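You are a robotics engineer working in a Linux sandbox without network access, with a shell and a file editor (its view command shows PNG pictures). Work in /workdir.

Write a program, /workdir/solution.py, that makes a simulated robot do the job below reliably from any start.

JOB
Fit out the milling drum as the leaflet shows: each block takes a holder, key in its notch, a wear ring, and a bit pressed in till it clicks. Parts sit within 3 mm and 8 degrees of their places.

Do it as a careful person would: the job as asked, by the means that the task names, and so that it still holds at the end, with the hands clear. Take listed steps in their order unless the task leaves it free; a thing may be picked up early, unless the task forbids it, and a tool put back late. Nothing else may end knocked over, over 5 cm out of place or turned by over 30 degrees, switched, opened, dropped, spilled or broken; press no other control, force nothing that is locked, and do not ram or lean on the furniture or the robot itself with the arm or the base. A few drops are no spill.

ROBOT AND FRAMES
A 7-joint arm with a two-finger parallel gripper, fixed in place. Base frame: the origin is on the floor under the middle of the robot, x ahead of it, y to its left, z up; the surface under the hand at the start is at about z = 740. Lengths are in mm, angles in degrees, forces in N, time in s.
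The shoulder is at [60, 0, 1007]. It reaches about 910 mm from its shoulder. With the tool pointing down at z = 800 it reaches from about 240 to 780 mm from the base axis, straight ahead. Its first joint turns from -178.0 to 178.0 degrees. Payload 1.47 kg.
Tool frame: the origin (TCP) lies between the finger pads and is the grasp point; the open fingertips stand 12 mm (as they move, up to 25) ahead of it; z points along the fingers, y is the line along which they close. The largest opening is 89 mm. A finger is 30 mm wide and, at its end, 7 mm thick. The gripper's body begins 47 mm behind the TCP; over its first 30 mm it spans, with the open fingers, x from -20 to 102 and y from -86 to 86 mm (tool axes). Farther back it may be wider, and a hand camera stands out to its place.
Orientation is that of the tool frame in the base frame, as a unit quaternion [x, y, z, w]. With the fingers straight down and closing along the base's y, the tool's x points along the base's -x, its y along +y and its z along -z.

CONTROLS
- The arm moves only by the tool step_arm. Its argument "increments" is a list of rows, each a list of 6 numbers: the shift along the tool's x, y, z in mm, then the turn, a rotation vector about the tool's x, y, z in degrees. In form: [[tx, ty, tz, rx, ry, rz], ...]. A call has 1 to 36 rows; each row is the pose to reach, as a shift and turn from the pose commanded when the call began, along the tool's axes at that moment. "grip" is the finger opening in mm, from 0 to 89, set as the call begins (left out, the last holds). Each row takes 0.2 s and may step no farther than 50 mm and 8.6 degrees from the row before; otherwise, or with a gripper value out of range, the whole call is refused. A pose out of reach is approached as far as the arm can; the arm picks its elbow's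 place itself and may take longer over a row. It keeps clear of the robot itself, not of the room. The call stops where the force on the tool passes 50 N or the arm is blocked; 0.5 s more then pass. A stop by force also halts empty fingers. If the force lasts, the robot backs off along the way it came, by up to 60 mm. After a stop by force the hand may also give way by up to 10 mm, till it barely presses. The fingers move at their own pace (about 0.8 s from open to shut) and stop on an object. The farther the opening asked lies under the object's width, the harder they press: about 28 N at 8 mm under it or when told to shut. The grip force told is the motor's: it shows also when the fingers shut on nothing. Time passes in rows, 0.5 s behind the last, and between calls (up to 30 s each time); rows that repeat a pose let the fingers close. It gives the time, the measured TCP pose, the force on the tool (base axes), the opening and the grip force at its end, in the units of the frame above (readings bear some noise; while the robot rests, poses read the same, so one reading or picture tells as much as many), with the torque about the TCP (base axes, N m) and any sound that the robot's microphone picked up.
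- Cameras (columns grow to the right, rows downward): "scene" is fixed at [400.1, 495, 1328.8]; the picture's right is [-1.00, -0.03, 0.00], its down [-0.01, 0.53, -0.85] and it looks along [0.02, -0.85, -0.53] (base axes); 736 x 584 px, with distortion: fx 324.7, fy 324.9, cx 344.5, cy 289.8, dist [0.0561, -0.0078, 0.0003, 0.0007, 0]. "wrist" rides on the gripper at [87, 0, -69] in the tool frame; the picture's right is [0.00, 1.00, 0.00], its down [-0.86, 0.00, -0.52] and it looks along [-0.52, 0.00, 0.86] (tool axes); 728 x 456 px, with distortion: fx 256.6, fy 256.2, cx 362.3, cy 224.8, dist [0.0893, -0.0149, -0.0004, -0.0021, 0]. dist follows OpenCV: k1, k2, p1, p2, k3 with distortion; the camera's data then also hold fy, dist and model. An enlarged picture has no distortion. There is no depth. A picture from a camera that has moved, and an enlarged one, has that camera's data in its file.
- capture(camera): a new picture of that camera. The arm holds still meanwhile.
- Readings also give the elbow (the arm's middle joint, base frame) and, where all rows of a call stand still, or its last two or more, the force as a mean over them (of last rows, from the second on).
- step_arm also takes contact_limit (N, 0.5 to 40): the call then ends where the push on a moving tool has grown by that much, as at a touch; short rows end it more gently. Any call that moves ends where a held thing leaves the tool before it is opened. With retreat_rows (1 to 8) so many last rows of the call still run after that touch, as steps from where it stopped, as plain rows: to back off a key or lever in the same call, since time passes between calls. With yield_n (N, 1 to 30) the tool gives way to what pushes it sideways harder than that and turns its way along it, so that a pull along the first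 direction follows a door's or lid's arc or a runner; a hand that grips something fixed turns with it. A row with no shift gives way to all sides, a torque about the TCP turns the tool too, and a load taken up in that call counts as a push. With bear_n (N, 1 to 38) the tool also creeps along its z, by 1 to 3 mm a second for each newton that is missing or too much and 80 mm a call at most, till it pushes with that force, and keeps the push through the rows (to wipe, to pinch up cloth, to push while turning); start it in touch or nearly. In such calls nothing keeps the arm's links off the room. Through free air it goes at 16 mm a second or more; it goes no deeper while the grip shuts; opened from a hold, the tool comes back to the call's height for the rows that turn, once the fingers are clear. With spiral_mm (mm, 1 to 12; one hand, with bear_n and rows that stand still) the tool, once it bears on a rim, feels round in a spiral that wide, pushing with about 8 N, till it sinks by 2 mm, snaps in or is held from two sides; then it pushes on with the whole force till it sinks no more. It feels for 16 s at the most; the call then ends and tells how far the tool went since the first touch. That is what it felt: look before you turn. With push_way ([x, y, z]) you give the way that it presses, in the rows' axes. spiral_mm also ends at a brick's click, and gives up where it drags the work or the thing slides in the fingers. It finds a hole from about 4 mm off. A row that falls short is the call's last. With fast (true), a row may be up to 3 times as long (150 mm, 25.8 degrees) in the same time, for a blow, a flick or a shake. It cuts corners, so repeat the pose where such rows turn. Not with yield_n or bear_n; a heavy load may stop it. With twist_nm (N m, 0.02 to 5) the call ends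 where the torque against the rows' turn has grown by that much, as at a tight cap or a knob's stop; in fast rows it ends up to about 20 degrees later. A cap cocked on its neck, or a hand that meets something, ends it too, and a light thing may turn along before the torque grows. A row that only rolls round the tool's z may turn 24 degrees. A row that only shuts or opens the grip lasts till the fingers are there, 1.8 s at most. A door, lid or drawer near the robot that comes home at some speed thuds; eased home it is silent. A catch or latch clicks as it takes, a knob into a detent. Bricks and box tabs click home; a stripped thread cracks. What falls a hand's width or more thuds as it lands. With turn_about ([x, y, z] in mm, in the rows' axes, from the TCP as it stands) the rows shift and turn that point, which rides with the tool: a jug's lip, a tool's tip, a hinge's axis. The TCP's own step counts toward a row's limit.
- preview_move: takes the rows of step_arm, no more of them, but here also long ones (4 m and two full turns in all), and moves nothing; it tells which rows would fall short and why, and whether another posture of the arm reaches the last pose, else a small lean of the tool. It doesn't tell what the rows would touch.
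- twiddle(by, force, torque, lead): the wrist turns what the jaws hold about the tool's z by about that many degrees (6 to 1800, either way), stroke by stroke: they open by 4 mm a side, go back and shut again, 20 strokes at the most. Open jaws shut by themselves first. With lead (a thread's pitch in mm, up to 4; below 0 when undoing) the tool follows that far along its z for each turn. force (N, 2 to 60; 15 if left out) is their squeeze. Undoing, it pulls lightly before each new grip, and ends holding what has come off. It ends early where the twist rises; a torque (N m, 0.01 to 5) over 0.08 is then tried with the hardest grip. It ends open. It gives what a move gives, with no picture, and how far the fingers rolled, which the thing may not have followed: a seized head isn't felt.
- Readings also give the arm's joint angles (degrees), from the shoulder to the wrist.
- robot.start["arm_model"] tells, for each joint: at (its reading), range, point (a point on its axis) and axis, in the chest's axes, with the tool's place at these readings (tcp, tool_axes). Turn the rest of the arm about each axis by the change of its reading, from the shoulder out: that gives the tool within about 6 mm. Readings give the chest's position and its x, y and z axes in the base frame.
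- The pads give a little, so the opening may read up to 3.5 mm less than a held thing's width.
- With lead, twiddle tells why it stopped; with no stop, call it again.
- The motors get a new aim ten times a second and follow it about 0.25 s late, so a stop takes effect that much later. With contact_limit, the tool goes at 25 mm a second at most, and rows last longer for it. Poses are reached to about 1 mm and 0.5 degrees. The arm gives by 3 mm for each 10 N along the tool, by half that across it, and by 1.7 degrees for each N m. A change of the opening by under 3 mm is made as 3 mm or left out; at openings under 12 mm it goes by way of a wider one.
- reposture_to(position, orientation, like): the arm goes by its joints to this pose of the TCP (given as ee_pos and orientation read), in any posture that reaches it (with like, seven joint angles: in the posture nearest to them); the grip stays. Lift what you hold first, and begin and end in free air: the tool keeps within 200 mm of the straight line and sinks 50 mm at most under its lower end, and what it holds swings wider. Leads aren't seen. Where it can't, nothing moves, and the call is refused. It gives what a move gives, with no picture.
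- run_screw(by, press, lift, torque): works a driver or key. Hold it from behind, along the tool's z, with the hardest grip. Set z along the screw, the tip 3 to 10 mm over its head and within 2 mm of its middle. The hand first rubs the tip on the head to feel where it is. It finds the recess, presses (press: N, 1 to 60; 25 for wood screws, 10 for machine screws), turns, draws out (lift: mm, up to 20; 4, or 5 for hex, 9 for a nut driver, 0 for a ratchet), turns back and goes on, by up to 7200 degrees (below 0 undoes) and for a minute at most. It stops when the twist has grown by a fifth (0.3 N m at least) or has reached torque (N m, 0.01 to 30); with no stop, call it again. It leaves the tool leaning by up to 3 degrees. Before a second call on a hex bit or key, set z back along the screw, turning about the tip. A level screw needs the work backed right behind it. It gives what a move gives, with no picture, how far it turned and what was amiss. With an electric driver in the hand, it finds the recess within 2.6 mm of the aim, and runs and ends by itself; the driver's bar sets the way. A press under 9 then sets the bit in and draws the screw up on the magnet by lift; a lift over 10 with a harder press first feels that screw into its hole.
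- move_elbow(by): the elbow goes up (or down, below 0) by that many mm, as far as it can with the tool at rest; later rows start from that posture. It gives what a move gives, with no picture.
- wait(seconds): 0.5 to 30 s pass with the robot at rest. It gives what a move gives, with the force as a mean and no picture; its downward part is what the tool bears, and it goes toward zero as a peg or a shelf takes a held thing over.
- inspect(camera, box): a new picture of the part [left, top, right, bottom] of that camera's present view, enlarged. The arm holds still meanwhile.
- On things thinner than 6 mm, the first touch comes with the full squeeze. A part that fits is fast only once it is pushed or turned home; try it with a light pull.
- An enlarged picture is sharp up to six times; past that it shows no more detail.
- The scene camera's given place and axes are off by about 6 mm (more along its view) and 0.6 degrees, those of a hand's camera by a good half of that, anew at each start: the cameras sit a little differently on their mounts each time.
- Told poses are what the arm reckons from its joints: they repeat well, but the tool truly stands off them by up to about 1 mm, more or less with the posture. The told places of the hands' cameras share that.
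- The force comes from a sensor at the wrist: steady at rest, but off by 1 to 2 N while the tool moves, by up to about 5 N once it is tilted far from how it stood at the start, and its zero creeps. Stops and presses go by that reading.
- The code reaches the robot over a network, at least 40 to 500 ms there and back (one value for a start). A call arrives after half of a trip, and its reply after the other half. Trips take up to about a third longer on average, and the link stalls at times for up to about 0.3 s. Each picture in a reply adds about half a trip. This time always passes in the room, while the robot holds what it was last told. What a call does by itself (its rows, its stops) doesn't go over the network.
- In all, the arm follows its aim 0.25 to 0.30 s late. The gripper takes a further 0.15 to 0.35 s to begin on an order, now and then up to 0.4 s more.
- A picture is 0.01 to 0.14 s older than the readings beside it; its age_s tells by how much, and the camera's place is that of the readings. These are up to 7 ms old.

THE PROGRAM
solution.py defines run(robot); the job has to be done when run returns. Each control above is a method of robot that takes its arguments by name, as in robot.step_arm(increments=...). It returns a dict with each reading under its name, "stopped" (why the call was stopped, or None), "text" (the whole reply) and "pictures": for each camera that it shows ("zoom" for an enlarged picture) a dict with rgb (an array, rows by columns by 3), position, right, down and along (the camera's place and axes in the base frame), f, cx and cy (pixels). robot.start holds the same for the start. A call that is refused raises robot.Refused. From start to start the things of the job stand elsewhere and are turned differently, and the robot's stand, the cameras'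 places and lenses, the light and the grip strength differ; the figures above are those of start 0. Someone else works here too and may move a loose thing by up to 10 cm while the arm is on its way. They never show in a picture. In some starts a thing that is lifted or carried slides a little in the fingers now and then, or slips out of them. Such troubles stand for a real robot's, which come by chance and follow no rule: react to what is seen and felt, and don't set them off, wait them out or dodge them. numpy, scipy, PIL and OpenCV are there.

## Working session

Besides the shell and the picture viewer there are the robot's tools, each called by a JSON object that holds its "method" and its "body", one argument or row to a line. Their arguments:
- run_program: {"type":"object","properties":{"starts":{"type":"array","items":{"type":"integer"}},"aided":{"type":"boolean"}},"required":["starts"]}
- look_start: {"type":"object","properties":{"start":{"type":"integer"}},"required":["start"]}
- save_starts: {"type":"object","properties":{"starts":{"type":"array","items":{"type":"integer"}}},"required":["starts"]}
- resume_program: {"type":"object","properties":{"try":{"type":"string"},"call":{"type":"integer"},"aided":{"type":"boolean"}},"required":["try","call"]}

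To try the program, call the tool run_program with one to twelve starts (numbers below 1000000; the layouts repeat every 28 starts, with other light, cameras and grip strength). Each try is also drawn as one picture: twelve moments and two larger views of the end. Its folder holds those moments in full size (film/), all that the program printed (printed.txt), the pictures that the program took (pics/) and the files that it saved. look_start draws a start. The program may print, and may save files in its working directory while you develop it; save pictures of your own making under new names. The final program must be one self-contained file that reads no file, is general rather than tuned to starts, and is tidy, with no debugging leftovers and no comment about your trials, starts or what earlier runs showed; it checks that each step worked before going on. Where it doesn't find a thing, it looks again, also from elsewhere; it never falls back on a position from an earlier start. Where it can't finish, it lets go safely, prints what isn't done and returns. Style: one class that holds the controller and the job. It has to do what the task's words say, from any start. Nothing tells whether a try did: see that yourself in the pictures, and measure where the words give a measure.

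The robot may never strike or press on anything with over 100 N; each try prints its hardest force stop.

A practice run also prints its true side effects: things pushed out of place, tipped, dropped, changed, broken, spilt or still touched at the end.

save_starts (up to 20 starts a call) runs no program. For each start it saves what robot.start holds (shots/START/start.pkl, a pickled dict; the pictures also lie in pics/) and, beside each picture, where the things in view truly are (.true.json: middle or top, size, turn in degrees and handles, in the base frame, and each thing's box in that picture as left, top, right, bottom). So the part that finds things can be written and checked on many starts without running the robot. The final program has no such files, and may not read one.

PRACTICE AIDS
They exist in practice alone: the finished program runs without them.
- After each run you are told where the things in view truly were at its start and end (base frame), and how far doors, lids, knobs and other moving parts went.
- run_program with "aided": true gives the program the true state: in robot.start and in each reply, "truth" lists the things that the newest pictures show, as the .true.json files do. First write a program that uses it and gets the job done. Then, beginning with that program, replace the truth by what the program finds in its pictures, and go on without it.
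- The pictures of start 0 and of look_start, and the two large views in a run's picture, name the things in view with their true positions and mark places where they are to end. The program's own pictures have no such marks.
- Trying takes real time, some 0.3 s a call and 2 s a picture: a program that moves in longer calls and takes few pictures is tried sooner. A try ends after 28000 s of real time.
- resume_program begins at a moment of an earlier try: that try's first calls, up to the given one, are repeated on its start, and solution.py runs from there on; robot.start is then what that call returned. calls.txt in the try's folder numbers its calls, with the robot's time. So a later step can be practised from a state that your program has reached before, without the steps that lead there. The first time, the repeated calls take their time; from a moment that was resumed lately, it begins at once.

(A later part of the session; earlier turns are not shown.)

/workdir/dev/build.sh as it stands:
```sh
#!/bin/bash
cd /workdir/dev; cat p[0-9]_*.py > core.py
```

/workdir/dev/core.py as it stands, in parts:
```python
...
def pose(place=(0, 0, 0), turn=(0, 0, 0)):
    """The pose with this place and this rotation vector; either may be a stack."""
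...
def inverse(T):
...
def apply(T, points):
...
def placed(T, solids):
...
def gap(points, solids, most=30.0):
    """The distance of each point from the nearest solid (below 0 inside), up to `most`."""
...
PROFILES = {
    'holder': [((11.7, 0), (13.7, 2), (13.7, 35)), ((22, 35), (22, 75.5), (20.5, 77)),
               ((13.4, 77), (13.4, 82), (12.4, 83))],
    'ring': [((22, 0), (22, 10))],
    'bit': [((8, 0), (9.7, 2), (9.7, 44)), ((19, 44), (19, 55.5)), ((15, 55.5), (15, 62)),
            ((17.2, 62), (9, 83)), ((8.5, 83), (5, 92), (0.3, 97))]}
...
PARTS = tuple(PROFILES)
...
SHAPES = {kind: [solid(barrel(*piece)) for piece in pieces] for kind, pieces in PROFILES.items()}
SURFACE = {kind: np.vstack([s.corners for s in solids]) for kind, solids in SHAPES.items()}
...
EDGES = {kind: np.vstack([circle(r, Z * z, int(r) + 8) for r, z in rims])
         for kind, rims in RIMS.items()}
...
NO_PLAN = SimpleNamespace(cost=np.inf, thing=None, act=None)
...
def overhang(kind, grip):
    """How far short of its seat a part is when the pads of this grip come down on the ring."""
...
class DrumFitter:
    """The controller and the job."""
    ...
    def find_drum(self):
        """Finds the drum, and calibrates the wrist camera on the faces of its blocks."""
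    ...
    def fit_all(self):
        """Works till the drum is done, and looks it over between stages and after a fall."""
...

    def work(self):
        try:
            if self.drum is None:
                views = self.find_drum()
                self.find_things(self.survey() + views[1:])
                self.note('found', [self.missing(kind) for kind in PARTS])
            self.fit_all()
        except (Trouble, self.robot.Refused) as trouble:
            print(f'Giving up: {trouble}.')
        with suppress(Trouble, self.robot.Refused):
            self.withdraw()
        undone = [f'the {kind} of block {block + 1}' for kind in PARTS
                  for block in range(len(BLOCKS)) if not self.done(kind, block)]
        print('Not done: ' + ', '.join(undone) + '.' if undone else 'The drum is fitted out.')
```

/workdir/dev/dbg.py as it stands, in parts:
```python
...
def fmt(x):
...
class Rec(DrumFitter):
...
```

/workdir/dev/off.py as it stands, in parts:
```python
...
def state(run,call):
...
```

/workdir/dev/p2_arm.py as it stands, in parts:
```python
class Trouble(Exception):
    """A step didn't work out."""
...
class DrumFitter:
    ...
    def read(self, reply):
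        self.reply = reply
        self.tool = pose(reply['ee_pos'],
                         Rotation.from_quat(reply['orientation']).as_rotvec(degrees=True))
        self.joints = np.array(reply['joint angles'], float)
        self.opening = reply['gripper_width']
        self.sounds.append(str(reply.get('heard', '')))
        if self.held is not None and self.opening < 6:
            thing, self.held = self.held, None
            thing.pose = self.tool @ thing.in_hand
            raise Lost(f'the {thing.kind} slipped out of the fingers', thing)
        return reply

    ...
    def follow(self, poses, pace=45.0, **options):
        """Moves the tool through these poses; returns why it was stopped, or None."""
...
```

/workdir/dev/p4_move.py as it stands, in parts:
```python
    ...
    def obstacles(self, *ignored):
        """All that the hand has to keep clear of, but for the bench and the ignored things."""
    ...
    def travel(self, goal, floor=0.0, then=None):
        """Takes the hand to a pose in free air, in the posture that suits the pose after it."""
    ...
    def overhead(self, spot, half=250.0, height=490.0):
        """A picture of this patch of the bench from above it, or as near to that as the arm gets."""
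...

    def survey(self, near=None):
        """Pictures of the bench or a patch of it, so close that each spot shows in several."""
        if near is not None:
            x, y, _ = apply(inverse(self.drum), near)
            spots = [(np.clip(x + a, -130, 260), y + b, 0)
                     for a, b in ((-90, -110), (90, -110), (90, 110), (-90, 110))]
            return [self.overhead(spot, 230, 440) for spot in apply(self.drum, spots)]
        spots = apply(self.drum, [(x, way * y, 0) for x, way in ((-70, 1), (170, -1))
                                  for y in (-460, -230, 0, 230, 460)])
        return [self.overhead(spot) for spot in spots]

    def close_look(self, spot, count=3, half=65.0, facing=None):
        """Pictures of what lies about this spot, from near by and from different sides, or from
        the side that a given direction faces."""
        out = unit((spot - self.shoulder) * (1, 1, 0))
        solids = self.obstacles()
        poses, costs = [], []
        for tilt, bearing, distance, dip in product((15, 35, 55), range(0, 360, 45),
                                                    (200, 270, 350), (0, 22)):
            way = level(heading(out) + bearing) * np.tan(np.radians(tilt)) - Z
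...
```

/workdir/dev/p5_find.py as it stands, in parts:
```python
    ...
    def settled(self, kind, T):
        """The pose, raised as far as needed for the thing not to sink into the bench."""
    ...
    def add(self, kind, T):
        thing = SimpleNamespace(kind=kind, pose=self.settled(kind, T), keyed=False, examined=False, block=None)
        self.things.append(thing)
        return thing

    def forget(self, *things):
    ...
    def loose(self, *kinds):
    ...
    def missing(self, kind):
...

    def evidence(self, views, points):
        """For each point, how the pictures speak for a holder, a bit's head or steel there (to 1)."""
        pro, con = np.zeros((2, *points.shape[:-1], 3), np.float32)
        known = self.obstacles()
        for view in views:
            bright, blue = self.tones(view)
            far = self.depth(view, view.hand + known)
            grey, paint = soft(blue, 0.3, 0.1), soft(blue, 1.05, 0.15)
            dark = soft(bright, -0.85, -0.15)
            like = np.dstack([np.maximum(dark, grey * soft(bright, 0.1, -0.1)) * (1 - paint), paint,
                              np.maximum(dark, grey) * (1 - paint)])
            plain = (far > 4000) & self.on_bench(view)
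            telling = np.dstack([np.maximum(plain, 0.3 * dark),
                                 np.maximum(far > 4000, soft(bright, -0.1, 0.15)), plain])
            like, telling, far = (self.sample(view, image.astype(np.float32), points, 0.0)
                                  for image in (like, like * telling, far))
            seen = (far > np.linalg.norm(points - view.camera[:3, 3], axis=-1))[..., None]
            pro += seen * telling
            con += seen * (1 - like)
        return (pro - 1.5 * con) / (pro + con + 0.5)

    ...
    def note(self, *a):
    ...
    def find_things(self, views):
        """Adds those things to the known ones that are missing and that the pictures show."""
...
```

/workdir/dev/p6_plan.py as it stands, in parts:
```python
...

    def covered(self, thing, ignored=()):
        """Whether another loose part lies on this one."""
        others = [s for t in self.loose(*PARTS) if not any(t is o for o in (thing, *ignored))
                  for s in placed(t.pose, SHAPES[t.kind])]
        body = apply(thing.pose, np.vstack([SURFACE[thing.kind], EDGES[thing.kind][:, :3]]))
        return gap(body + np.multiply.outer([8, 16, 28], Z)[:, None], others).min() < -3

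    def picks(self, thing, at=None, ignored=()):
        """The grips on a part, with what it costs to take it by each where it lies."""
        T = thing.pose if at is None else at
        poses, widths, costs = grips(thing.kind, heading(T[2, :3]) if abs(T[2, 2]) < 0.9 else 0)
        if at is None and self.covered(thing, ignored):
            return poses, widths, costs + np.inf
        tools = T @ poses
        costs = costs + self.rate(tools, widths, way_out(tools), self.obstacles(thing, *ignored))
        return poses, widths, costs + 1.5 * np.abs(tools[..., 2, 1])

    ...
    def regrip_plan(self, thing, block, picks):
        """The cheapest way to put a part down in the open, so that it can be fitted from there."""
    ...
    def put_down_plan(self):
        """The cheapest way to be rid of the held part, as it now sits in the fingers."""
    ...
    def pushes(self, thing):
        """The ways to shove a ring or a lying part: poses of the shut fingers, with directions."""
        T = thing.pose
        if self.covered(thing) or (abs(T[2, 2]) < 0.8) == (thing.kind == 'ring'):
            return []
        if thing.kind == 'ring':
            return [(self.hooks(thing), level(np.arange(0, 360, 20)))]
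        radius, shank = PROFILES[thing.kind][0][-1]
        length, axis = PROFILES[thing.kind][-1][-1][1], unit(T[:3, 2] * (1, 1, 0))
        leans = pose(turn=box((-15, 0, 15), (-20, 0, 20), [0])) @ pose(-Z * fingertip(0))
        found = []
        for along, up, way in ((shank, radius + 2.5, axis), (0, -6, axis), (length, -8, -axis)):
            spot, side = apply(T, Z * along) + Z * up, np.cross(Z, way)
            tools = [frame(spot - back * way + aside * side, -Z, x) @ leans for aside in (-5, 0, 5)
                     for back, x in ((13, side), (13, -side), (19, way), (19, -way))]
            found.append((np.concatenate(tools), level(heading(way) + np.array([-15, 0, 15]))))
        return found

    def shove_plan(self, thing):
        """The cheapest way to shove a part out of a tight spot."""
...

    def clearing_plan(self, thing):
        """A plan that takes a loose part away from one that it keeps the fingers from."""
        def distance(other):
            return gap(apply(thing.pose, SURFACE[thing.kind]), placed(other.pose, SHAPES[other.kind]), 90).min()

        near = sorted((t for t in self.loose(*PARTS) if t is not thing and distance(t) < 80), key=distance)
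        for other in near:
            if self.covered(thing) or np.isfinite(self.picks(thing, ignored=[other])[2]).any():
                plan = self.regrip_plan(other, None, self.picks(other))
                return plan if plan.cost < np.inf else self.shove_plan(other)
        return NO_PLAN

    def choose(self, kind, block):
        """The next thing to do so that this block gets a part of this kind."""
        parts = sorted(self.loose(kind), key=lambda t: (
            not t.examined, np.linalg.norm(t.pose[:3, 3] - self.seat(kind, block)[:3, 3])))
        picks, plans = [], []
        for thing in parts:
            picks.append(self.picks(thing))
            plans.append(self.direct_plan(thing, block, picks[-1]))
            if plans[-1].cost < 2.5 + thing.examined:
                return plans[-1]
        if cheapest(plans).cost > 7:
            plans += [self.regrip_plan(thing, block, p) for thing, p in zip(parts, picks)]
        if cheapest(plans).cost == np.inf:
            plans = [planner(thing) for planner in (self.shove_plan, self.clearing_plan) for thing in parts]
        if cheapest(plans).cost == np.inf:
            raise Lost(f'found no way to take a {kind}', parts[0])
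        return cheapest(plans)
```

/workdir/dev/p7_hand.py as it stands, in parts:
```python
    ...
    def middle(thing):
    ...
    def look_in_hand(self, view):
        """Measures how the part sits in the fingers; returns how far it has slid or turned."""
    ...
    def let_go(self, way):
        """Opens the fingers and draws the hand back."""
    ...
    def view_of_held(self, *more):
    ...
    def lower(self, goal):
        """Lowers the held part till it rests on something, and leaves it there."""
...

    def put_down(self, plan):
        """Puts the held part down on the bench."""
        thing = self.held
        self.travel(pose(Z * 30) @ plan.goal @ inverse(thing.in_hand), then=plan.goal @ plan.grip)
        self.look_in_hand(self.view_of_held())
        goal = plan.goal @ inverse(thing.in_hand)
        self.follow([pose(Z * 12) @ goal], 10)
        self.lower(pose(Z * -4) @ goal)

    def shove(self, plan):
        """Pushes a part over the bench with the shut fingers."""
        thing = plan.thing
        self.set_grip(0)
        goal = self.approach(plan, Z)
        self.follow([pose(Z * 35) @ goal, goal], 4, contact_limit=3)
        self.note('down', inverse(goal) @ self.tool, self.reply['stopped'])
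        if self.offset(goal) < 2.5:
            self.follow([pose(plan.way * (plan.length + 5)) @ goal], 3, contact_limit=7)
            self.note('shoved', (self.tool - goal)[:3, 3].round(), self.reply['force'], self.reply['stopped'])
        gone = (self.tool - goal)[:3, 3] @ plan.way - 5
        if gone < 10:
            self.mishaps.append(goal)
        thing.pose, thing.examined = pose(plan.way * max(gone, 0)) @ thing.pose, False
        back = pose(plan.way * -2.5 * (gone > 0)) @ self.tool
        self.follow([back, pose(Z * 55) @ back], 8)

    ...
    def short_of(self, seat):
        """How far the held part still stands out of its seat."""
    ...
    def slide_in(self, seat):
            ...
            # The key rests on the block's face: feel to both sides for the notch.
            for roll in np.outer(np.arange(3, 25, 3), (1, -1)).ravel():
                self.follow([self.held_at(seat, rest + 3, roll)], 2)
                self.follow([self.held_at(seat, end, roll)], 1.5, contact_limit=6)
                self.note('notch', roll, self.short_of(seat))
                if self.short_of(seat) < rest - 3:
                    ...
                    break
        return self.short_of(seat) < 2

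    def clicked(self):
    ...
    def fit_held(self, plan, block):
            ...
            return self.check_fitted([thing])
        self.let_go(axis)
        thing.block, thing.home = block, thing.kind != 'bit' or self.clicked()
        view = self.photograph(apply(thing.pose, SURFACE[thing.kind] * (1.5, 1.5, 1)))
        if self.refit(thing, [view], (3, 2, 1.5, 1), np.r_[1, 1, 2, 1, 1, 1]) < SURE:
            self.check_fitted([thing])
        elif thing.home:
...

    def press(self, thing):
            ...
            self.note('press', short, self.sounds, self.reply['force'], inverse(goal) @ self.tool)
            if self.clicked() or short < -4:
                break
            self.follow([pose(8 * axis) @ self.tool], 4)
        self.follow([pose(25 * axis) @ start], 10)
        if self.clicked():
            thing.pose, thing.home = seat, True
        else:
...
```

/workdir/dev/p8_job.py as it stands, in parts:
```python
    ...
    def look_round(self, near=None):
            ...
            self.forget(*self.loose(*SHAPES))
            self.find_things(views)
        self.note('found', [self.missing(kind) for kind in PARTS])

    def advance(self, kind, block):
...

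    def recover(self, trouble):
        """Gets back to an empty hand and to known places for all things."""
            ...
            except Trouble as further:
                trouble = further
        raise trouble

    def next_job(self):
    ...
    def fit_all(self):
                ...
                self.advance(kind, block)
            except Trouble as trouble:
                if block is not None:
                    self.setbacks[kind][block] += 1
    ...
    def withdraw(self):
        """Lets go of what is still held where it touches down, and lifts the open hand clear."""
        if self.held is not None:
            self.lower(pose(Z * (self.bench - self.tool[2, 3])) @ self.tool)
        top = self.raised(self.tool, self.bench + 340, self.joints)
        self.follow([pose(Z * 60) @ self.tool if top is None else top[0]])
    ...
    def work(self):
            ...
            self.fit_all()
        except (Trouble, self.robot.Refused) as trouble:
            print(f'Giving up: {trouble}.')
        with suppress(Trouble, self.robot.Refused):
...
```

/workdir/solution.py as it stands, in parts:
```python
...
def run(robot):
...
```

View /workdir/runs/022_start20/film.png

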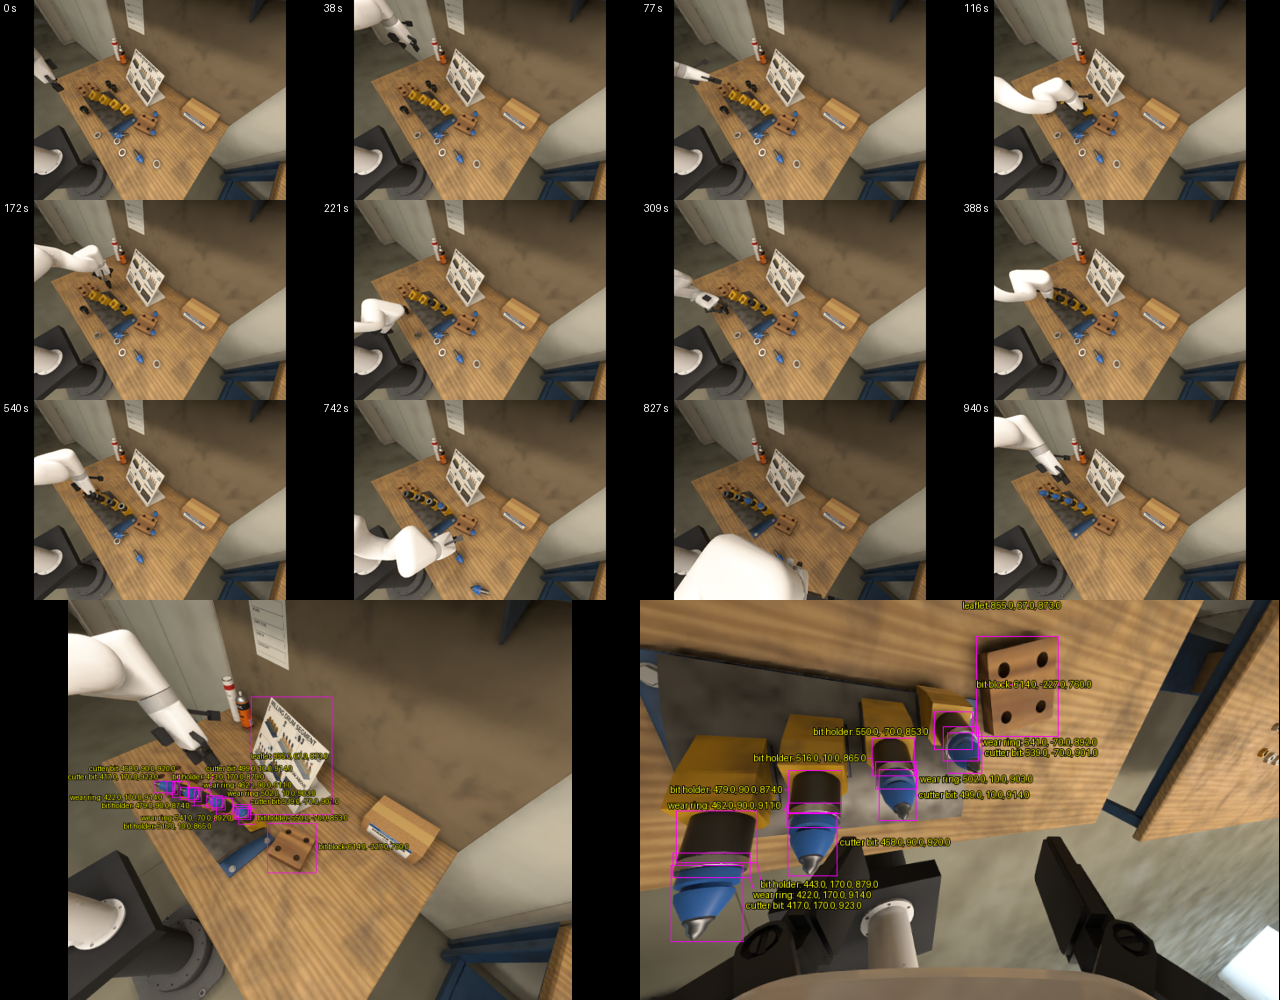

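```bash
cd /workdir/dev; python3 - <<'E'
def sub(f,a,b,cnt=1):
    s=open(f).read(); assert s.count(a)>=1,(f,a); open(f,'w').write(s.replace(a,b) if cnt==0 else s.replace(a,b,cnt))
def between(f,a,b,new):
    s=open(f).read(); i=s.index(a); j=s.index(b,i); open(f,'w').write(s[:i]+new+s[j:])
# slips
sub('p2_arm.py',"        if self.held is not None and self.opening < 6:\n","        if self.held is not None and (self.opening < 6 or 'left the tool' in str(reply.get('stopped'))):\n")
# covering
between('p6_plan.py',"    def covered(","    def picks(",'''    def lying_on(self, thing, ignored=()):
        """The loose parts that weigh this one down."""
        body = apply(thing.pose, np.vstack([SURFACE[thing.kind], EDGES[thing.kind][:, :3]]))
        above = body + np.multiply.outer([8, 16, 28], Z)[:, None]
        return [t for t in self.loose('holder', 'bit', thing.kind)
                if not any(t is other for other in (thing, *ignored))
                and gap(above, placed(t.pose, SHAPES[t.kind])).min() < -3]

''')
sub('p6_plan.py',"self.covered(thing, ignored)","self.lying_on(thing, ignored)")
sub('p6_plan.py',"if self.covered(thing) or (abs","if self.lying_on(thing) or (abs")
between('p6_plan.py',"    def clearing_plan(","    def choose(",'''    def clearing_plan(self, thing, *waiting):
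        """A plan that takes a loose part away from one that it keeps the fingers from."""
        def distance(other):
            return gap(apply(thing.pose, SURFACE[thing.kind]),
                       placed(other.pose, SHAPES[other.kind]), 90).min()

        near = sorted((t for t in self.loose(*PARTS) if distance(t) < 80
                       and not any(t is other for other in (thing, *waiting))), key=distance)
        blocking = self.lying_on(thing, waiting) or [
            t for t in near if np.isfinite(self.picks(thing, ignored=[t])[2]).any()] or near
        for other in blocking:
            plan = self.regrip_plan(other, None, self.picks(other, under=(thing, *waiting)))
            if plan.cost == np.inf:
                plan = self.shove_plan(other)
            if plan.cost == np.inf and len(waiting) < 2:
                plan = self.clearing_plan(other, thing, *waiting)
            if plan.cost < np.inf:
                return plan
        return NO_PLAN

''')
sub('p6_plan.py',"def picks(self, thing, at=None, ignored=()):","def picks(self, thing, at=None, ignored=(), under=()):")
sub('p6_plan.py',"self.lying_on(thing, ignored):","self.lying_on(thing, (*ignored, *under)):")
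# survey skips what it can't reach
between('p4_move.py',"    def survey(","    def close_look(",'''    def survey(self, near=None):
        """Pictures of the bench or a patch of it, so close that each spot shows in several."""
        if near is None:
            spots = [(x, way * y, 0) for x, way in ((-70, 1), (170, -1)) for y in range(-460, 461, 230)]
            half, height = 250, 490
        else:
            x, y, _ = apply(inverse(self.drum), near)
            spots = [(np.clip(x + a, -130, 260), y + b, 0)
                     for a, b in ((-90, -110), (90, -110), (90, 110), (-90, 110))]
            half, height = 230, 440
        views = []
        for spot in apply(self.drum, spots):
            with suppress(Trouble):
                views.append(self.overhead(spot, half, height))
        if not views:
            raise Trouble("couldn't get a look at the bench")
        return views

''')
# hidden rings
sub('p5_find.py',"    def evidence(",'''    def suspect_rings(self):
        """Takes a missing ring to be what props up a lying part, till a close look tells."""
        for thing in self.loose('bit', 'holder'):
            x, y, z = self.middle(thing)
            propped = 2.5 < z - self.bench - PROFILES[thing.kind][1][0][0] < 14
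            rim = EDGES['ring'][:, :3] * 0.7 + (x, y, self.bench)
            if self.missing('ring') and propped and gap(rim, self.obstacles(thing)).min() > 0:
                self.add('ring', pose((x, y, self.bench)))

    def evidence(''')
sub('p8_job.py',"""            self.find_things(views)
        self.note(""","""            self.find_things(views)
            self.suspect_rings()
        self.note(""")
sub('p5_find.py',"""        thing = SimpleNamespace(kind=kind, pose=self.settled(kind, T), keyed=False, examined=False, block=None)
""","""        thing = SimpleNamespace(kind=kind, pose=self.settled(kind, T), keyed=False, examined=False,
                                block=None, home=False, clicked=False)
""")
# put down
between('p7_hand.py',"    def put_down(self","    def shove(",'''    def put_down(self, plan):
        """Puts the held part down on the bench."""
        thing = self.held
        for _ in range(3):
            self.travel(pose(Z * 30) @ plan.goal @ inverse(thing.in_hand), then=plan.goal @ plan.grip)
            if self.look_in_hand(self.view_of_held()) < 10:
                goal = plan.goal @ inverse(thing.in_hand)
                self.follow([pose(Z * 12) @ goal], 10)
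                return self.lower(pose(Z * -4) @ goal)
            self.follow([pose(Z * 40) @ self.tool], 10)
            plan = self.put_down_plan()
            if plan.cost == np.inf:
                break
        raise Trouble(f'the {thing.kind} turned in the fingers')

''')
sub('p7_hand.py',"        return self.short_of(seat) < 2\n","        return self.short_of(seat) < min(5, entry / 2)\n")
sub('p7_hand.py',"""        self.let_go(axis)
        thing.block, thing.home = block, thing.kind != 'bit' or self.clicked()
""","""        self.let_go(axis)
        thing.block, thing.clicked = block, self.clicked()
        thing.home = thing.kind != 'bit' or (
            thing.clicked and overhang('bit', inverse(thing.in_hand)) < 0.8)
""")
sub('p7_hand.py',"""            if self.clicked() or short < -4:
""","""            thing.clicked = thing.clicked or self.clicked()
            if thing.clicked or short < -4:
""")
sub('p7_hand.py',"""        if self.clicked():
            thing.pose, thing.home = seat, True""","""        if thing.clicked:
            thing.pose, thing.home = seat, True""")
# recovery
sub('p8_job.py',"""                trouble = further
        raise trouble
""","""                trouble = further
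        self.lay_down()
""")
sub('p8_job.py',"""    def recover(self""",'''    def lay_down(self):
        """Lowers what is still held straight down, and lets go where it comes to rest."""
        if self.held is not None:
            with suppress(Lost):
                self.lower(pose(Z * (self.bench - self.tool[2, 3])) @ self.tool)

    def recover(self''')
sub('p8_job.py',"""        \"\"\"Lets go of what is still held where it touches down, and lifts the open hand clear.\"\"\"
        if self.held is not None:
            self.lower(pose(Z * (self.bench - self.tool[2, 3])) @ self.tool)
""","""        \"\"\"Empties the hand, lifts it clear and opens it.\"\"\"
        self.lay_down()
""")
sub('p8_job.py',"            except Trouble as trouble:\n                if block","            except (Trouble, self.robot.Refused) as trouble:\n                if block")
E
./build.sh; cat > t17.py <<'E'
from off import *
from dbg import fmt
J=state('022_start18',340); t0=time.time(); print(fmt(J.choose('ring',3)),time.time()-t0)
J.forget(*J.loose('ring')); J.suspect_rings(); print([t.pose[:3,3].round() for t in J.loose('ring')]); print(fmt(J.choose('ring',3)))
E
python3 t17.py; cat ../solution.py
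```

```text
shift bit at [ 288. -144.  754.] tilt 79 cost 3.9 pitch -60 w38 goal [ 408. -424.  759.] 0.0 3.737975835800171
[array([ 342., -147.,  740.])]
shift bit at [ 288. -144.  754.] tilt 79 cost 3.5 pitch -60 w38 goal [ 408. -424.  759.] 0.0
import sys; sys.path.insert(0,'/workdir/dev')
from dbg import *
def run(robot):
    Rec(robot).work()
```

```bash
cd /workdir/dev; cat > mk.py <<'E'
"""mk.py dev|final : writes /workdir/solution.py (final = core.py without the hooks)"""
import sys,re,os
os.system('/workdir/dev/build.sh')
if sys.argv[1]=='dev':
    open('/workdir/solution.py','w').write("import sys; sys.path.insert(0,'/workdir/dev')\nfrom dbg import *\ndef run(robot):\n    Rec(robot).work()\n")
else:
    s=open('/workdir/dev/core.py').read()
    s=re.sub(r"    def (note|show|checkpoint)\(self, \*a\):\n        pass\n\n?","",s)
    s=re.sub(r"^ *self\.(note|show|checkpoint)\(.*\)\n","",s,flags=re.M)
    s=s.rstrip()+"\n\n\ndef run(robot):\n    DrumFitter(robot).work()\n"
    s=re.sub(r"\n\n\n(    #|    def )",r"\n\n\1",s)
    open(sys.argv[2] if sys.argv[2:] else '/workdir/solution.py','w').write(s)
E
python3 - <<'E'
def sub(f,a,b):
    s=open(f).read(); assert s.count(a)>=1,(f,a); open(f,'w').write(s.replace(a,b,1))
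sub('p8_job.py',"""    def work(self):
        try:
            if self.drum is None:
                views = self.find_drum()
                self.find_things(self.survey() + views[1:])
                self.note('found', [self.missing(kind) for kind in PARTS])
            self.fit_all()
""",'''    def take_stock(self):
        """Finds the drum and all that lies about it."""
        views = self.find_drum()
        self.find_things(self.survey() + views[1:])
        self.note('found', [self.missing(kind) for kind in PARTS])

    def work(self):
        try:
            self.take_stock()
            self.fit_all()
''')
open('dbg.py','a').write('''    def take_stock(s):
        if s.drum is None: super().take_stock()
    def route(s,goal,like,floor):
        way=super().route(goal,like,floor)
        if way is None: pickle.dump((goal,like,floor,{k:v for k,v in s.__dict__.items() if k not in('robot','reply')}),open(f'noway{s.robot.n:03d}.pkl','wb'))
        return way
''')
E
python3 mk.py final /tmp/final.py; python3 -m pyflakes /tmp/final.py 2>&1 | head; python3 -c "import ast;ast.parse(open('/tmp/final.py').read())"; wc /tmp/final.py; grep -n "note\|show(\|checkpoint" /tmp/final.py; python3 mk.py dev
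```

```text
python3.13: No module named pyflakes
 1890 11839 97997 /tmp/final.py
```

{"method": "run_program", "body": {
  "starts": [55,46,31,1,2,4,6,7]
}}

```text
start 55: the program ran to its end; ended at 896 s after 521 calls; force stops 0; side effects: none; picture: runs/023_start55/film.png
truly, at the start (base frame, mm): wear ring middle [366.0, -101.0, 745.0], turned -12.0 degrees; bit holder middle [294.0, 347.0, 781.0], turned -59.0 degrees; wear ring middle [614.0, -17.0, 745.0], turned 117.0 degrees; bit holder middle [276.0, 486.0, 781.0], turned -86.0 degrees; wear ring middle [315.0, 26.0, 745.0], turned -148.0 degrees; bit holder middle [300.0, 165.0, 781.0], turned -126.0 degrees; wear ring middle [636.0, -152.0, 745.0], turned 86.0 degrees; cutter bit middle [258.0, -127.0, 759.0], turned -70.0 degrees; cutter bit middle [310.0, 73.0, 759.0], turned 93.0 degrees; cutter bit middle [238.0, -296.0, 759.0], turned -139.0 degrees; cutter bit middle [372.0, -313.0, 759.0], turned -135.0 degrees; bit block middle [490.0, -185.0, 760.0], turned -90.0 degrees
truly, at the end (base frame, mm): bit holder middle [393.0, 270.0, 879.0], turned -89.0 degrees; wear ring middle [452.0, 110.0, 903.0], turned 54.0 degrees; bit holder middle [501.0, 29.0, 853.0], turned -89.0 degrees; wear ring middle [492.0, 30.0, 892.0], turned 115.0 degrees; bit holder middle [466.0, 110.0, 865.0], turned -90.0 degrees; wear ring middle [372.0, 270.0, 914.0], turned 54.0 degrees; bit holder middle [430.0, 190.0, 874.0], turned -90.0 degrees; wear ring middle [412.0, 190.0, 911.0], turned 112.0 degrees; cutter bit middle [366.0, 270.0, 922.0], turned -4.0 degrees; cutter bit middle [449.0, 110.0, 913.0], turned -13.0 degrees; cutter bit middle [408.0, 190.0, 920.0], turned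 27.0 degrees; cutter bit middle [489.0, 29.0, 901.0], turned -85.0 degrees; leaflet middle [747.0, 267.0, 873.0], turned -103.0 degrees; bit block middle [490.0, -185.0, 760.0], turned -90.0 degrees
The drum is fitted out.

start 46: the program ran to its end; ended at 1045 s after 561 calls; force stops 0; side effects: none; picture: runs/023_start46/film.png
truly, at the start (base frame, mm): bit holder middle [394.0, 348.0, 791.0], turned -42.0 degrees; wear ring middle [340.0, -146.0, 745.0], turned -127.0 degrees; bit holder middle [539.0, 373.0, 783.0], turned -121.0 degrees; wear ring middle [354.0, -287.0, 745.0], turned -148.0 degrees; bit holder middle [279.0, 534.0, 781.0], turned -86.0 degrees; wear ring middle [333.0, 61.0, 745.0], turned 108.0 degrees; bit holder middle [592.0, 417.0, 781.0], turned -177.0 degrees; wear ring middle [482.0, -147.0, 745.0], turned 62.0 degrees; cutter bit middle [335.0, -146.0, 763.0], turned 102.0 degrees; cutter bit middle [456.0, -175.0, 759.0], turned 44.0 degrees; cutter bit middle [293.0, -83.0, 759.0], turned -176.0 degrees; cutter bit middle [539.0, -106.0, 759.0], turned 67.0 degrees; holder block middle [389.0, 507.0, 758.0], turned -74.0 degrees
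truly, at the end (base frame, mm): bit holder middle [443.0, 270.0, 879.0], turned -90.0 degrees; wear ring middle [422.0, 270.0, 914.0], turned -96.0 degrees; bit holder middle [516.0, 110.0, 865.0], turned -90.0 degrees; wear ring middle [502.0, 110.0, 903.0], turned -127.0 degrees; bit holder middle [480.0, 190.0, 874.0], turned -90.0 degrees; wear ring middle [462.0, 190.0, 911.0], turned 124.0 degrees; bit holder middle [551.0, 30.0, 852.0], turned -88.0 degrees; wear ring middle [541.0, 30.0, 892.0], turned 81.0 degrees; cutter bit middle [499.0, 110.0, 912.0], turned -33.0 degrees; cutter bit middle [458.0, 190.0, 920.0], turned -29.0 degrees; cutter bit middle [417.0, 270.0, 922.0], turned -37.0 degrees; cutter bit middle [539.0, 30.0, 901.0], turned -96.0 degrees; leaflet middle [802.0, 155.0, 873.0], turned -109.0 degrees
Setback: the holder isn't where it was.
The drum is fitted out.

start 31: the program ran to its end; ended at 1104 s after 607 calls; force stops 0; side effects: none; picture: runs/023_start31/film.png
truly, at the start (base frame, mm): bit holder middle [576.0, 298.0, 791.0], turned 19.0 degrees; wear ring middle [434.0, -198.0, 745.0], turned -173.0 degrees; bit holder middle [534.0, 548.0, 781.0], turned -179.0 degrees; wear ring middle [640.0, -382.0, 745.0], turned 93.0 degrees; bit holder middle [423.0, 239.0, 781.0], turned 74.0 degrees; wear ring middle [476.0, -356.0, 745.0], turned -74.0 degrees; bit holder middle [775.0, 419.0, 781.0], turned -19.0 degrees; wear ring middle [432.0, -38.0, 745.0], turned -69.0 degrees; cutter bit middle [598.0, -134.0, 759.0], turned -116.0 degrees; cutter bit middle [436.0, -195.0, 763.0], turned 103.0 degrees; cutter bit middle [505.0, -267.0, 759.0], turned -138.0 degrees; cutter bit middle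 [806.0, -170.0, 759.0], turned -43.0 degrees
truly, at the end (base frame, mm): bit holder middle [651.0, -20.0, 853.0], turned -89.0 degrees; wear ring middle [522.0, 220.0, 914.0], turned -171.0 degrees; bit holder middle [543.0, 220.0, 879.0], turned -90.0 degrees; wear ring middle [562.0, 140.0, 911.0], turned 67.0 degrees; bit holder middle [616.0, 60.0, 865.0], turned -89.0 degrees; wear ring middle [602.0, 60.0, 903.0], turned -101.0 degrees; bit holder middle [579.0, 140.0, 874.0], turned -90.0 degrees; wear ring middle [642.0, -21.0, 892.0], turned 172.0 degrees; cutter bit middle [558.0, 140.0, 919.0], turned 154.0 degrees; cutter bit middle [639.0, -20.0, 901.0], turned -85.0 degrees; cutter bit middle [599.0, 60.0, 912.0], turned -43.0 degrees; cutter bit middle [517.0, 220.0, 922.0], turned 99.0 degrees; leaflet middle [916.0, 89.0, 873.0], turned -83.0 degrees; bit block middle [640.0, -235.0, 760.0], turned -90.0 degrees
Setback: the ring isn't where it was.
Setback: the ring isn't where it was.
Setback: the ring isn't where it was.
Setback: the ring isn't where it was.
The drum is fitted out.

start 1: the program ran to its end; ended at 1098 s after 528 calls; force stops 0; side effects: none; picture: runs/023_start1/film.png
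truly, at the start (base frame, mm): bit holder middle [273.0, 662.0, 781.0], turned 107.0 degrees; wear ring middle [425.0, 114.0, 745.0], turned -51.0 degrees; bit holder middle [94.0, 672.0, 781.0], turned 69.0 degrees; wear ring middle [669.0, 434.0, 745.0], turned -15.0 degrees; bit holder middle [158.0, 379.0, 781.0], turned 10.0 degrees; wear ring middle [541.0, 101.0, 745.0], turned -40.0 degrees; bit holder middle [340.0, 592.0, 781.0], turned 72.0 degrees; wear ring middle [236.0, 334.0, 745.0], turned -151.0 degrees; cutter bit middle [725.0, 222.0, 759.0], turned -14.0 degrees; cutter bit middle [424.0, 54.0, 759.0], turned 93.0 degrees; cutter bit middle [612.0, 473.0, 759.0], turned 88.0 degrees; cutter bit middle [521.0, 478.0, 759.0], turned -61.0 degrees
truly, at the end (base frame, mm): bit holder middle [311.0, 438.0, 874.0], turned -45.0 degrees; wear ring middle [213.0, 454.0, 914.0], turned -12.0 degrees; bit holder middle [228.0, 469.0, 879.0], turned -45.0 degrees; wear ring middle [467.0, 369.0, 892.0], turned 106.0 degrees; bit holder middle [393.0, 407.0, 865.0], turned -45.0 degrees; wear ring middle [298.0, 426.0, 911.0], turned -54.0 degrees; bit holder middle [474.0, 375.0, 852.0], turned -45.0 degrees; wear ring middle [383.0, 398.0, 903.0], turned 61.0 degrees; cutter bit middle [381.0, 396.0, 913.0], turned 98.0 degrees; cutter bit middle [466.0, 367.0, 901.0], turned -46.0 degrees; cutter bit middle [296.0, 423.0, 920.0], turned 30.0 degrees; cutter bit middle [210.0, 450.0, 922.0], turned 48.0 degrees; bit block middle [625.0, 281.0, 760.0], turned -35.0 degrees; leaflet middle [516.0, 728.0, 873.0], turned -39.0 degrees
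The drum is fitted out.

start 2: the program ran to its end; ended at 1206 s after 585 calls; force stops 0; side effects: none; picture: runs/023_start2/film.png
truly, at the start (base frame, mm): bit holder middle [619.0, 245.0, 781.0], turned 63.0 degrees; wear ring middle [380.0, -282.0, 745.0], turned -23.0 degrees; bit holder middle [585.0, 365.0, 781.0], turned 78.0 degrees; wear ring middle [458.0, -327.0, 745.0], turned -67.0 degrees; bit holder middle [322.0, 261.0, 781.0], turned -171.0 degrees; wear ring middle [332.0, -10.0, 745.0], turned 91.0 degrees; bit holder middle [599.0, 464.0, 781.0], turned -132.0 degrees; wear ring middle [554.0, -166.0, 745.0], turned 31.0 degrees; cutter bit middle [364.0, -161.0, 759.0], turned 71.0 degrees; cutter bit middle [498.0, -193.0, 759.0], turned -103.0 degrees; cutter bit middle [668.0, -222.0, 759.0], turned 80.0 degrees; cutter bit middle [494.0, -263.0, 759.0], turned 107.0 degrees; bit block middle [584.0, -271.0, 760.0], turned -79.0 degrees
truly, at the end (base frame, mm): bit holder middle [550.0, -20.0, 852.0], turned -90.0 degrees; wear ring middle [462.0, 140.0, 911.0], turned 40.0 degrees; bit holder middle [772.0, 479.0, 760.0], turned 119.0 degrees; wear ring middle [502.0, 60.0, 903.0], turned -140.0 degrees; bit holder middle [516.0, 60.0, 865.0], turned -90.0 degrees; wear ring middle [332.0, -10.0, 745.0], turned 91.0 degrees; bit holder middle [480.0, 140.0, 874.0], turned -91.0 degrees; wear ring middle [541.0, -20.0, 892.0], turned 121.0 degrees; cutter bit middle [539.0, -20.0, 901.0], turned -71.0 degrees; cutter bit middle [458.0, 140.0, 920.0], turned -88.0 degrees; cutter bit middle [499.0, 60.0, 912.0], turned 10.0 degrees; cutter bit middle [494.0, -263.0, 759.0], turned 107.0 degrees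; leaflet middle [826.0, 199.0, 873.0], turned -88.0 degrees
Setback: the holder slipped out of the fingers.
Setback: the holder isn't where it was.
Setback: found no way to take a holder.
Setback: found no way to take a holder.
Setback: found no way to take a holder.
Setback: found no way to take a holder.
Setback: found no way to take a holder.
Setback: found no way to take a holder.
Setback: the ring isn't where it was.
Not done: the holder of block 4, the ring of block 4, the bit of block 4.

start 4: the program ran to its end; ended at 874 s after 485 calls; force stops 0; side effects: none; picture: runs/023_start4/film.png
truly, at the start (base frame, mm): bit holder middle [425.0, 558.0, 781.0], turned -103.0 degrees; wear ring middle [403.0, -262.0, 745.0], turned -173.0 degrees; bit holder middle [326.0, 416.0, 781.0], turned -21.0 degrees; wear ring middle [662.0, -334.0, 745.0], turned 138.0 degrees; bit holder middle [352.0, 289.0, 781.0], turned 39.0 degrees; wear ring middle [420.0, -348.0, 745.0], turned 97.0 degrees; bit holder middle [590.0, 340.0, 781.0], turned 3.0 degrees; wear ring middle [316.0, -58.0, 745.0], turned -112.0 degrees; cutter bit middle [664.0, -156.0, 759.0], turned 112.0 degrees; cutter bit middle [361.0, -195.0, 759.0], turned -119.0 degrees; cutter bit middle [301.0, -318.0, 759.0], turned -16.0 degrees; cutter bit middle [274.0, -159.0, 759.0], turned 60.0 degrees
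truly, at the end (base frame, mm): bit holder middle [443.0, 220.0, 879.0], turned -90.0 degrees; wear ring middle [541.0, -20.0, 892.0], turned 173.0 degrees; bit holder middle [480.0, 140.0, 874.0], turned -89.0 degrees; wear ring middle [462.0, 140.0, 911.0], turned -28.0 degrees; bit holder middle [516.0, 60.0, 865.0], turned -90.0 degrees; wear ring middle [502.0, 60.0, 903.0], turned 171.0 degrees; bit holder middle [551.0, -20.0, 852.0], turned -89.0 degrees; wear ring middle [422.0, 220.0, 914.0], turned -26.0 degrees; cutter bit middle [539.0, -20.0, 901.0], turned -83.0 degrees; cutter bit middle [499.0, 60.0, 913.0], turned 26.0 degrees; cutter bit middle [458.0, 140.0, 920.0], turned -16.0 degrees; cutter bit middle [417.0, 220.0, 922.0], turned -5.0 degrees; leaflet middle [742.0, 168.0, 873.0], turned -89.0 degrees; bit block middle [540.0, -235.0, 760.0], turned -90.0 degrees
Setback: the bit slipped out of the fingers.
The drum is fitted out.

start 6: the program ran to its end; ended at 1713 s after 847 calls; force stops 1, the hardest at 50 N; side effects: none; picture: runs/023_start6/film.png
truly, at the start (base frame, mm): bit holder middle [53.0, 458.0, 781.0], turned -92.0 degrees; wear ring middle [646.0, 140.0, 745.0], turned 179.0 degrees; bit holder middle [166.0, 697.0, 781.0], turned -132.0 degrees; wear ring middle [406.0, 119.0, 745.0], turned 21.0 degrees; bit holder middle [89.0, 539.0, 781.0], turned 18.0 degrees; wear ring middle [547.0, 66.0, 745.0], turned 132.0 degrees; bit holder middle [-6.0, 787.0, 781.0], turned -27.0 degrees; wear ring middle [301.0, 289.0, 745.0], turned 31.0 degrees; cutter bit middle [585.0, 400.0, 759.0], turned 48.0 degrees; cutter bit middle [458.0, 268.0, 759.0], turned 34.0 degrees; cutter bit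 middle [642.0, 138.0, 763.0], turned -110.0 degrees; cutter bit middle [492.0, 455.0, 759.0], turned -38.0 degrees; holder block middle [46.0, 643.0, 758.0], turned -41.0 degrees
truly, at the end (base frame, mm): bit holder middle [357.0, 442.0, 865.0], turned -45.0 degrees; wear ring middle [432.0, 404.0, 892.0], turned -18.0 degrees; bit holder middle [275.0, 474.0, 874.0], turned -46.0 degrees; wear ring middle [178.0, 489.0, 914.0], turned -170.0 degrees; bit holder middle [439.0, 411.0, 852.0], turned -46.0 degrees; wear ring middle [263.0, 461.0, 911.0], turned -158.0 degrees; bit holder middle [193.0, 504.0, 879.0], turned -45.0 degrees; wear ring middle [348.0, 433.0, 903.0], turned 97.0 degrees; cutter bit middle [346.0, 431.0, 913.0], turned 121.0 degrees; cutter bit middle [260.0, 459.0, 920.0], turned 2.0 degrees; cutter bit middle [431.0, 403.0, 901.0], turned -10.0 degrees; cutter bit middle [465.0, 480.0, 759.0], turned 61.0 degrees; leaflet middle [445.0, 748.0, 873.0], turned -46.0 degrees; bit block middle [584.0, 251.0, 760.0], turned -45.0 degrees
Setback: the ring slipped out of the fingers.
Setback: the fingers didn't get a true hold of the ring.
Setback: the ring isn't where it was.
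Setback: the ring isn't where it was.
Setback: the ring slipped out of the fingers.
Setback: the ring isn't where it was.
Setback: the ring isn't where it was.
Setback: the bit slipped out of the fingers.
Setback: the bit slipped out of the fingers.
Setback: found no way to take a bit.
Setback: found no way to take a bit.
Setback: found no way to take a bit.
Setback: found no way to take a bit.
Setback: found no way to take a bit.
Setback: found no way to take a bit.
Not done: the bit of block 4.

start 7: the program ran to its end; ended at 893 s after 458 calls; force stops 0; side effects: none; picture: runs/023_start7/film.png
truly, at the start (base frame, mm): bit holder middle [581.0, 280.0, 781.0], turned 175.0 degrees; wear ring middle [456.0, -425.0, 745.0], turned -32.0 degrees; bit holder middle [439.0, 383.0, 781.0], turned 77.0 degrees; wear ring middle [713.0, -134.0, 745.0], turned -174.0 degrees; bit holder middle [494.0, 492.0, 781.0], turned 112.0 degrees; wear ring middle [754.0, -385.0, 745.0], turned -12.0 degrees; bit holder middle [388.0, 186.0, 781.0], turned 98.0 degrees; wear ring middle [487.0, -306.0, 745.0], turned 67.0 degrees; cutter bit middle [400.0, -350.0, 759.0], turned 36.0 degrees; cutter bit middle [406.0, -420.0, 759.0], turned 121.0 degrees; cutter bit middle [397.0, -122.0, 759.0], turned -66.0 degrees; cutter bit middle [792.0, -30.0, 759.0], turned 154.0 degrees; bit block middle [640.0, -285.0, 760.0], turned -90.0 degrees
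truly, at the end (base frame, mm): bit holder middle [650.0, -70.0, 852.0], turned -89.0 degrees; wear ring middle [562.0, 90.0, 911.0], turned -37.0 degrees; bit holder middle [579.0, 90.0, 874.0], turned -89.0 degrees; wear ring middle [641.0, -70.0, 892.0], turned -84.0 degrees; bit holder middle [543.0, 170.0, 879.0], turned -89.0 degrees; wear ring middle [522.0, 170.0, 914.0], turned 166.0 degrees; bit holder middle [616.0, 10.0, 865.0], turned -90.0 degrees; wear ring middle [602.0, 10.0, 903.0], turned 52.0 degrees; cutter bit middle [599.0, 10.0, 912.0], turned -115.0 degrees; cutter bit middle [558.0, 90.0, 920.0], turned -49.0 degrees; cutter bit middle [517.0, 170.0, 922.0], turned 7.0 degrees; cutter bit middle [639.0, -70.0, 901.0], turned -97.0 degrees; leaflet middle [936.0, 26.0, 873.0], turned -93.0 degrees; bit block middle [640.0, -285.0, 760.0], turned -90.0 degrees
The drum is fitted out.
```

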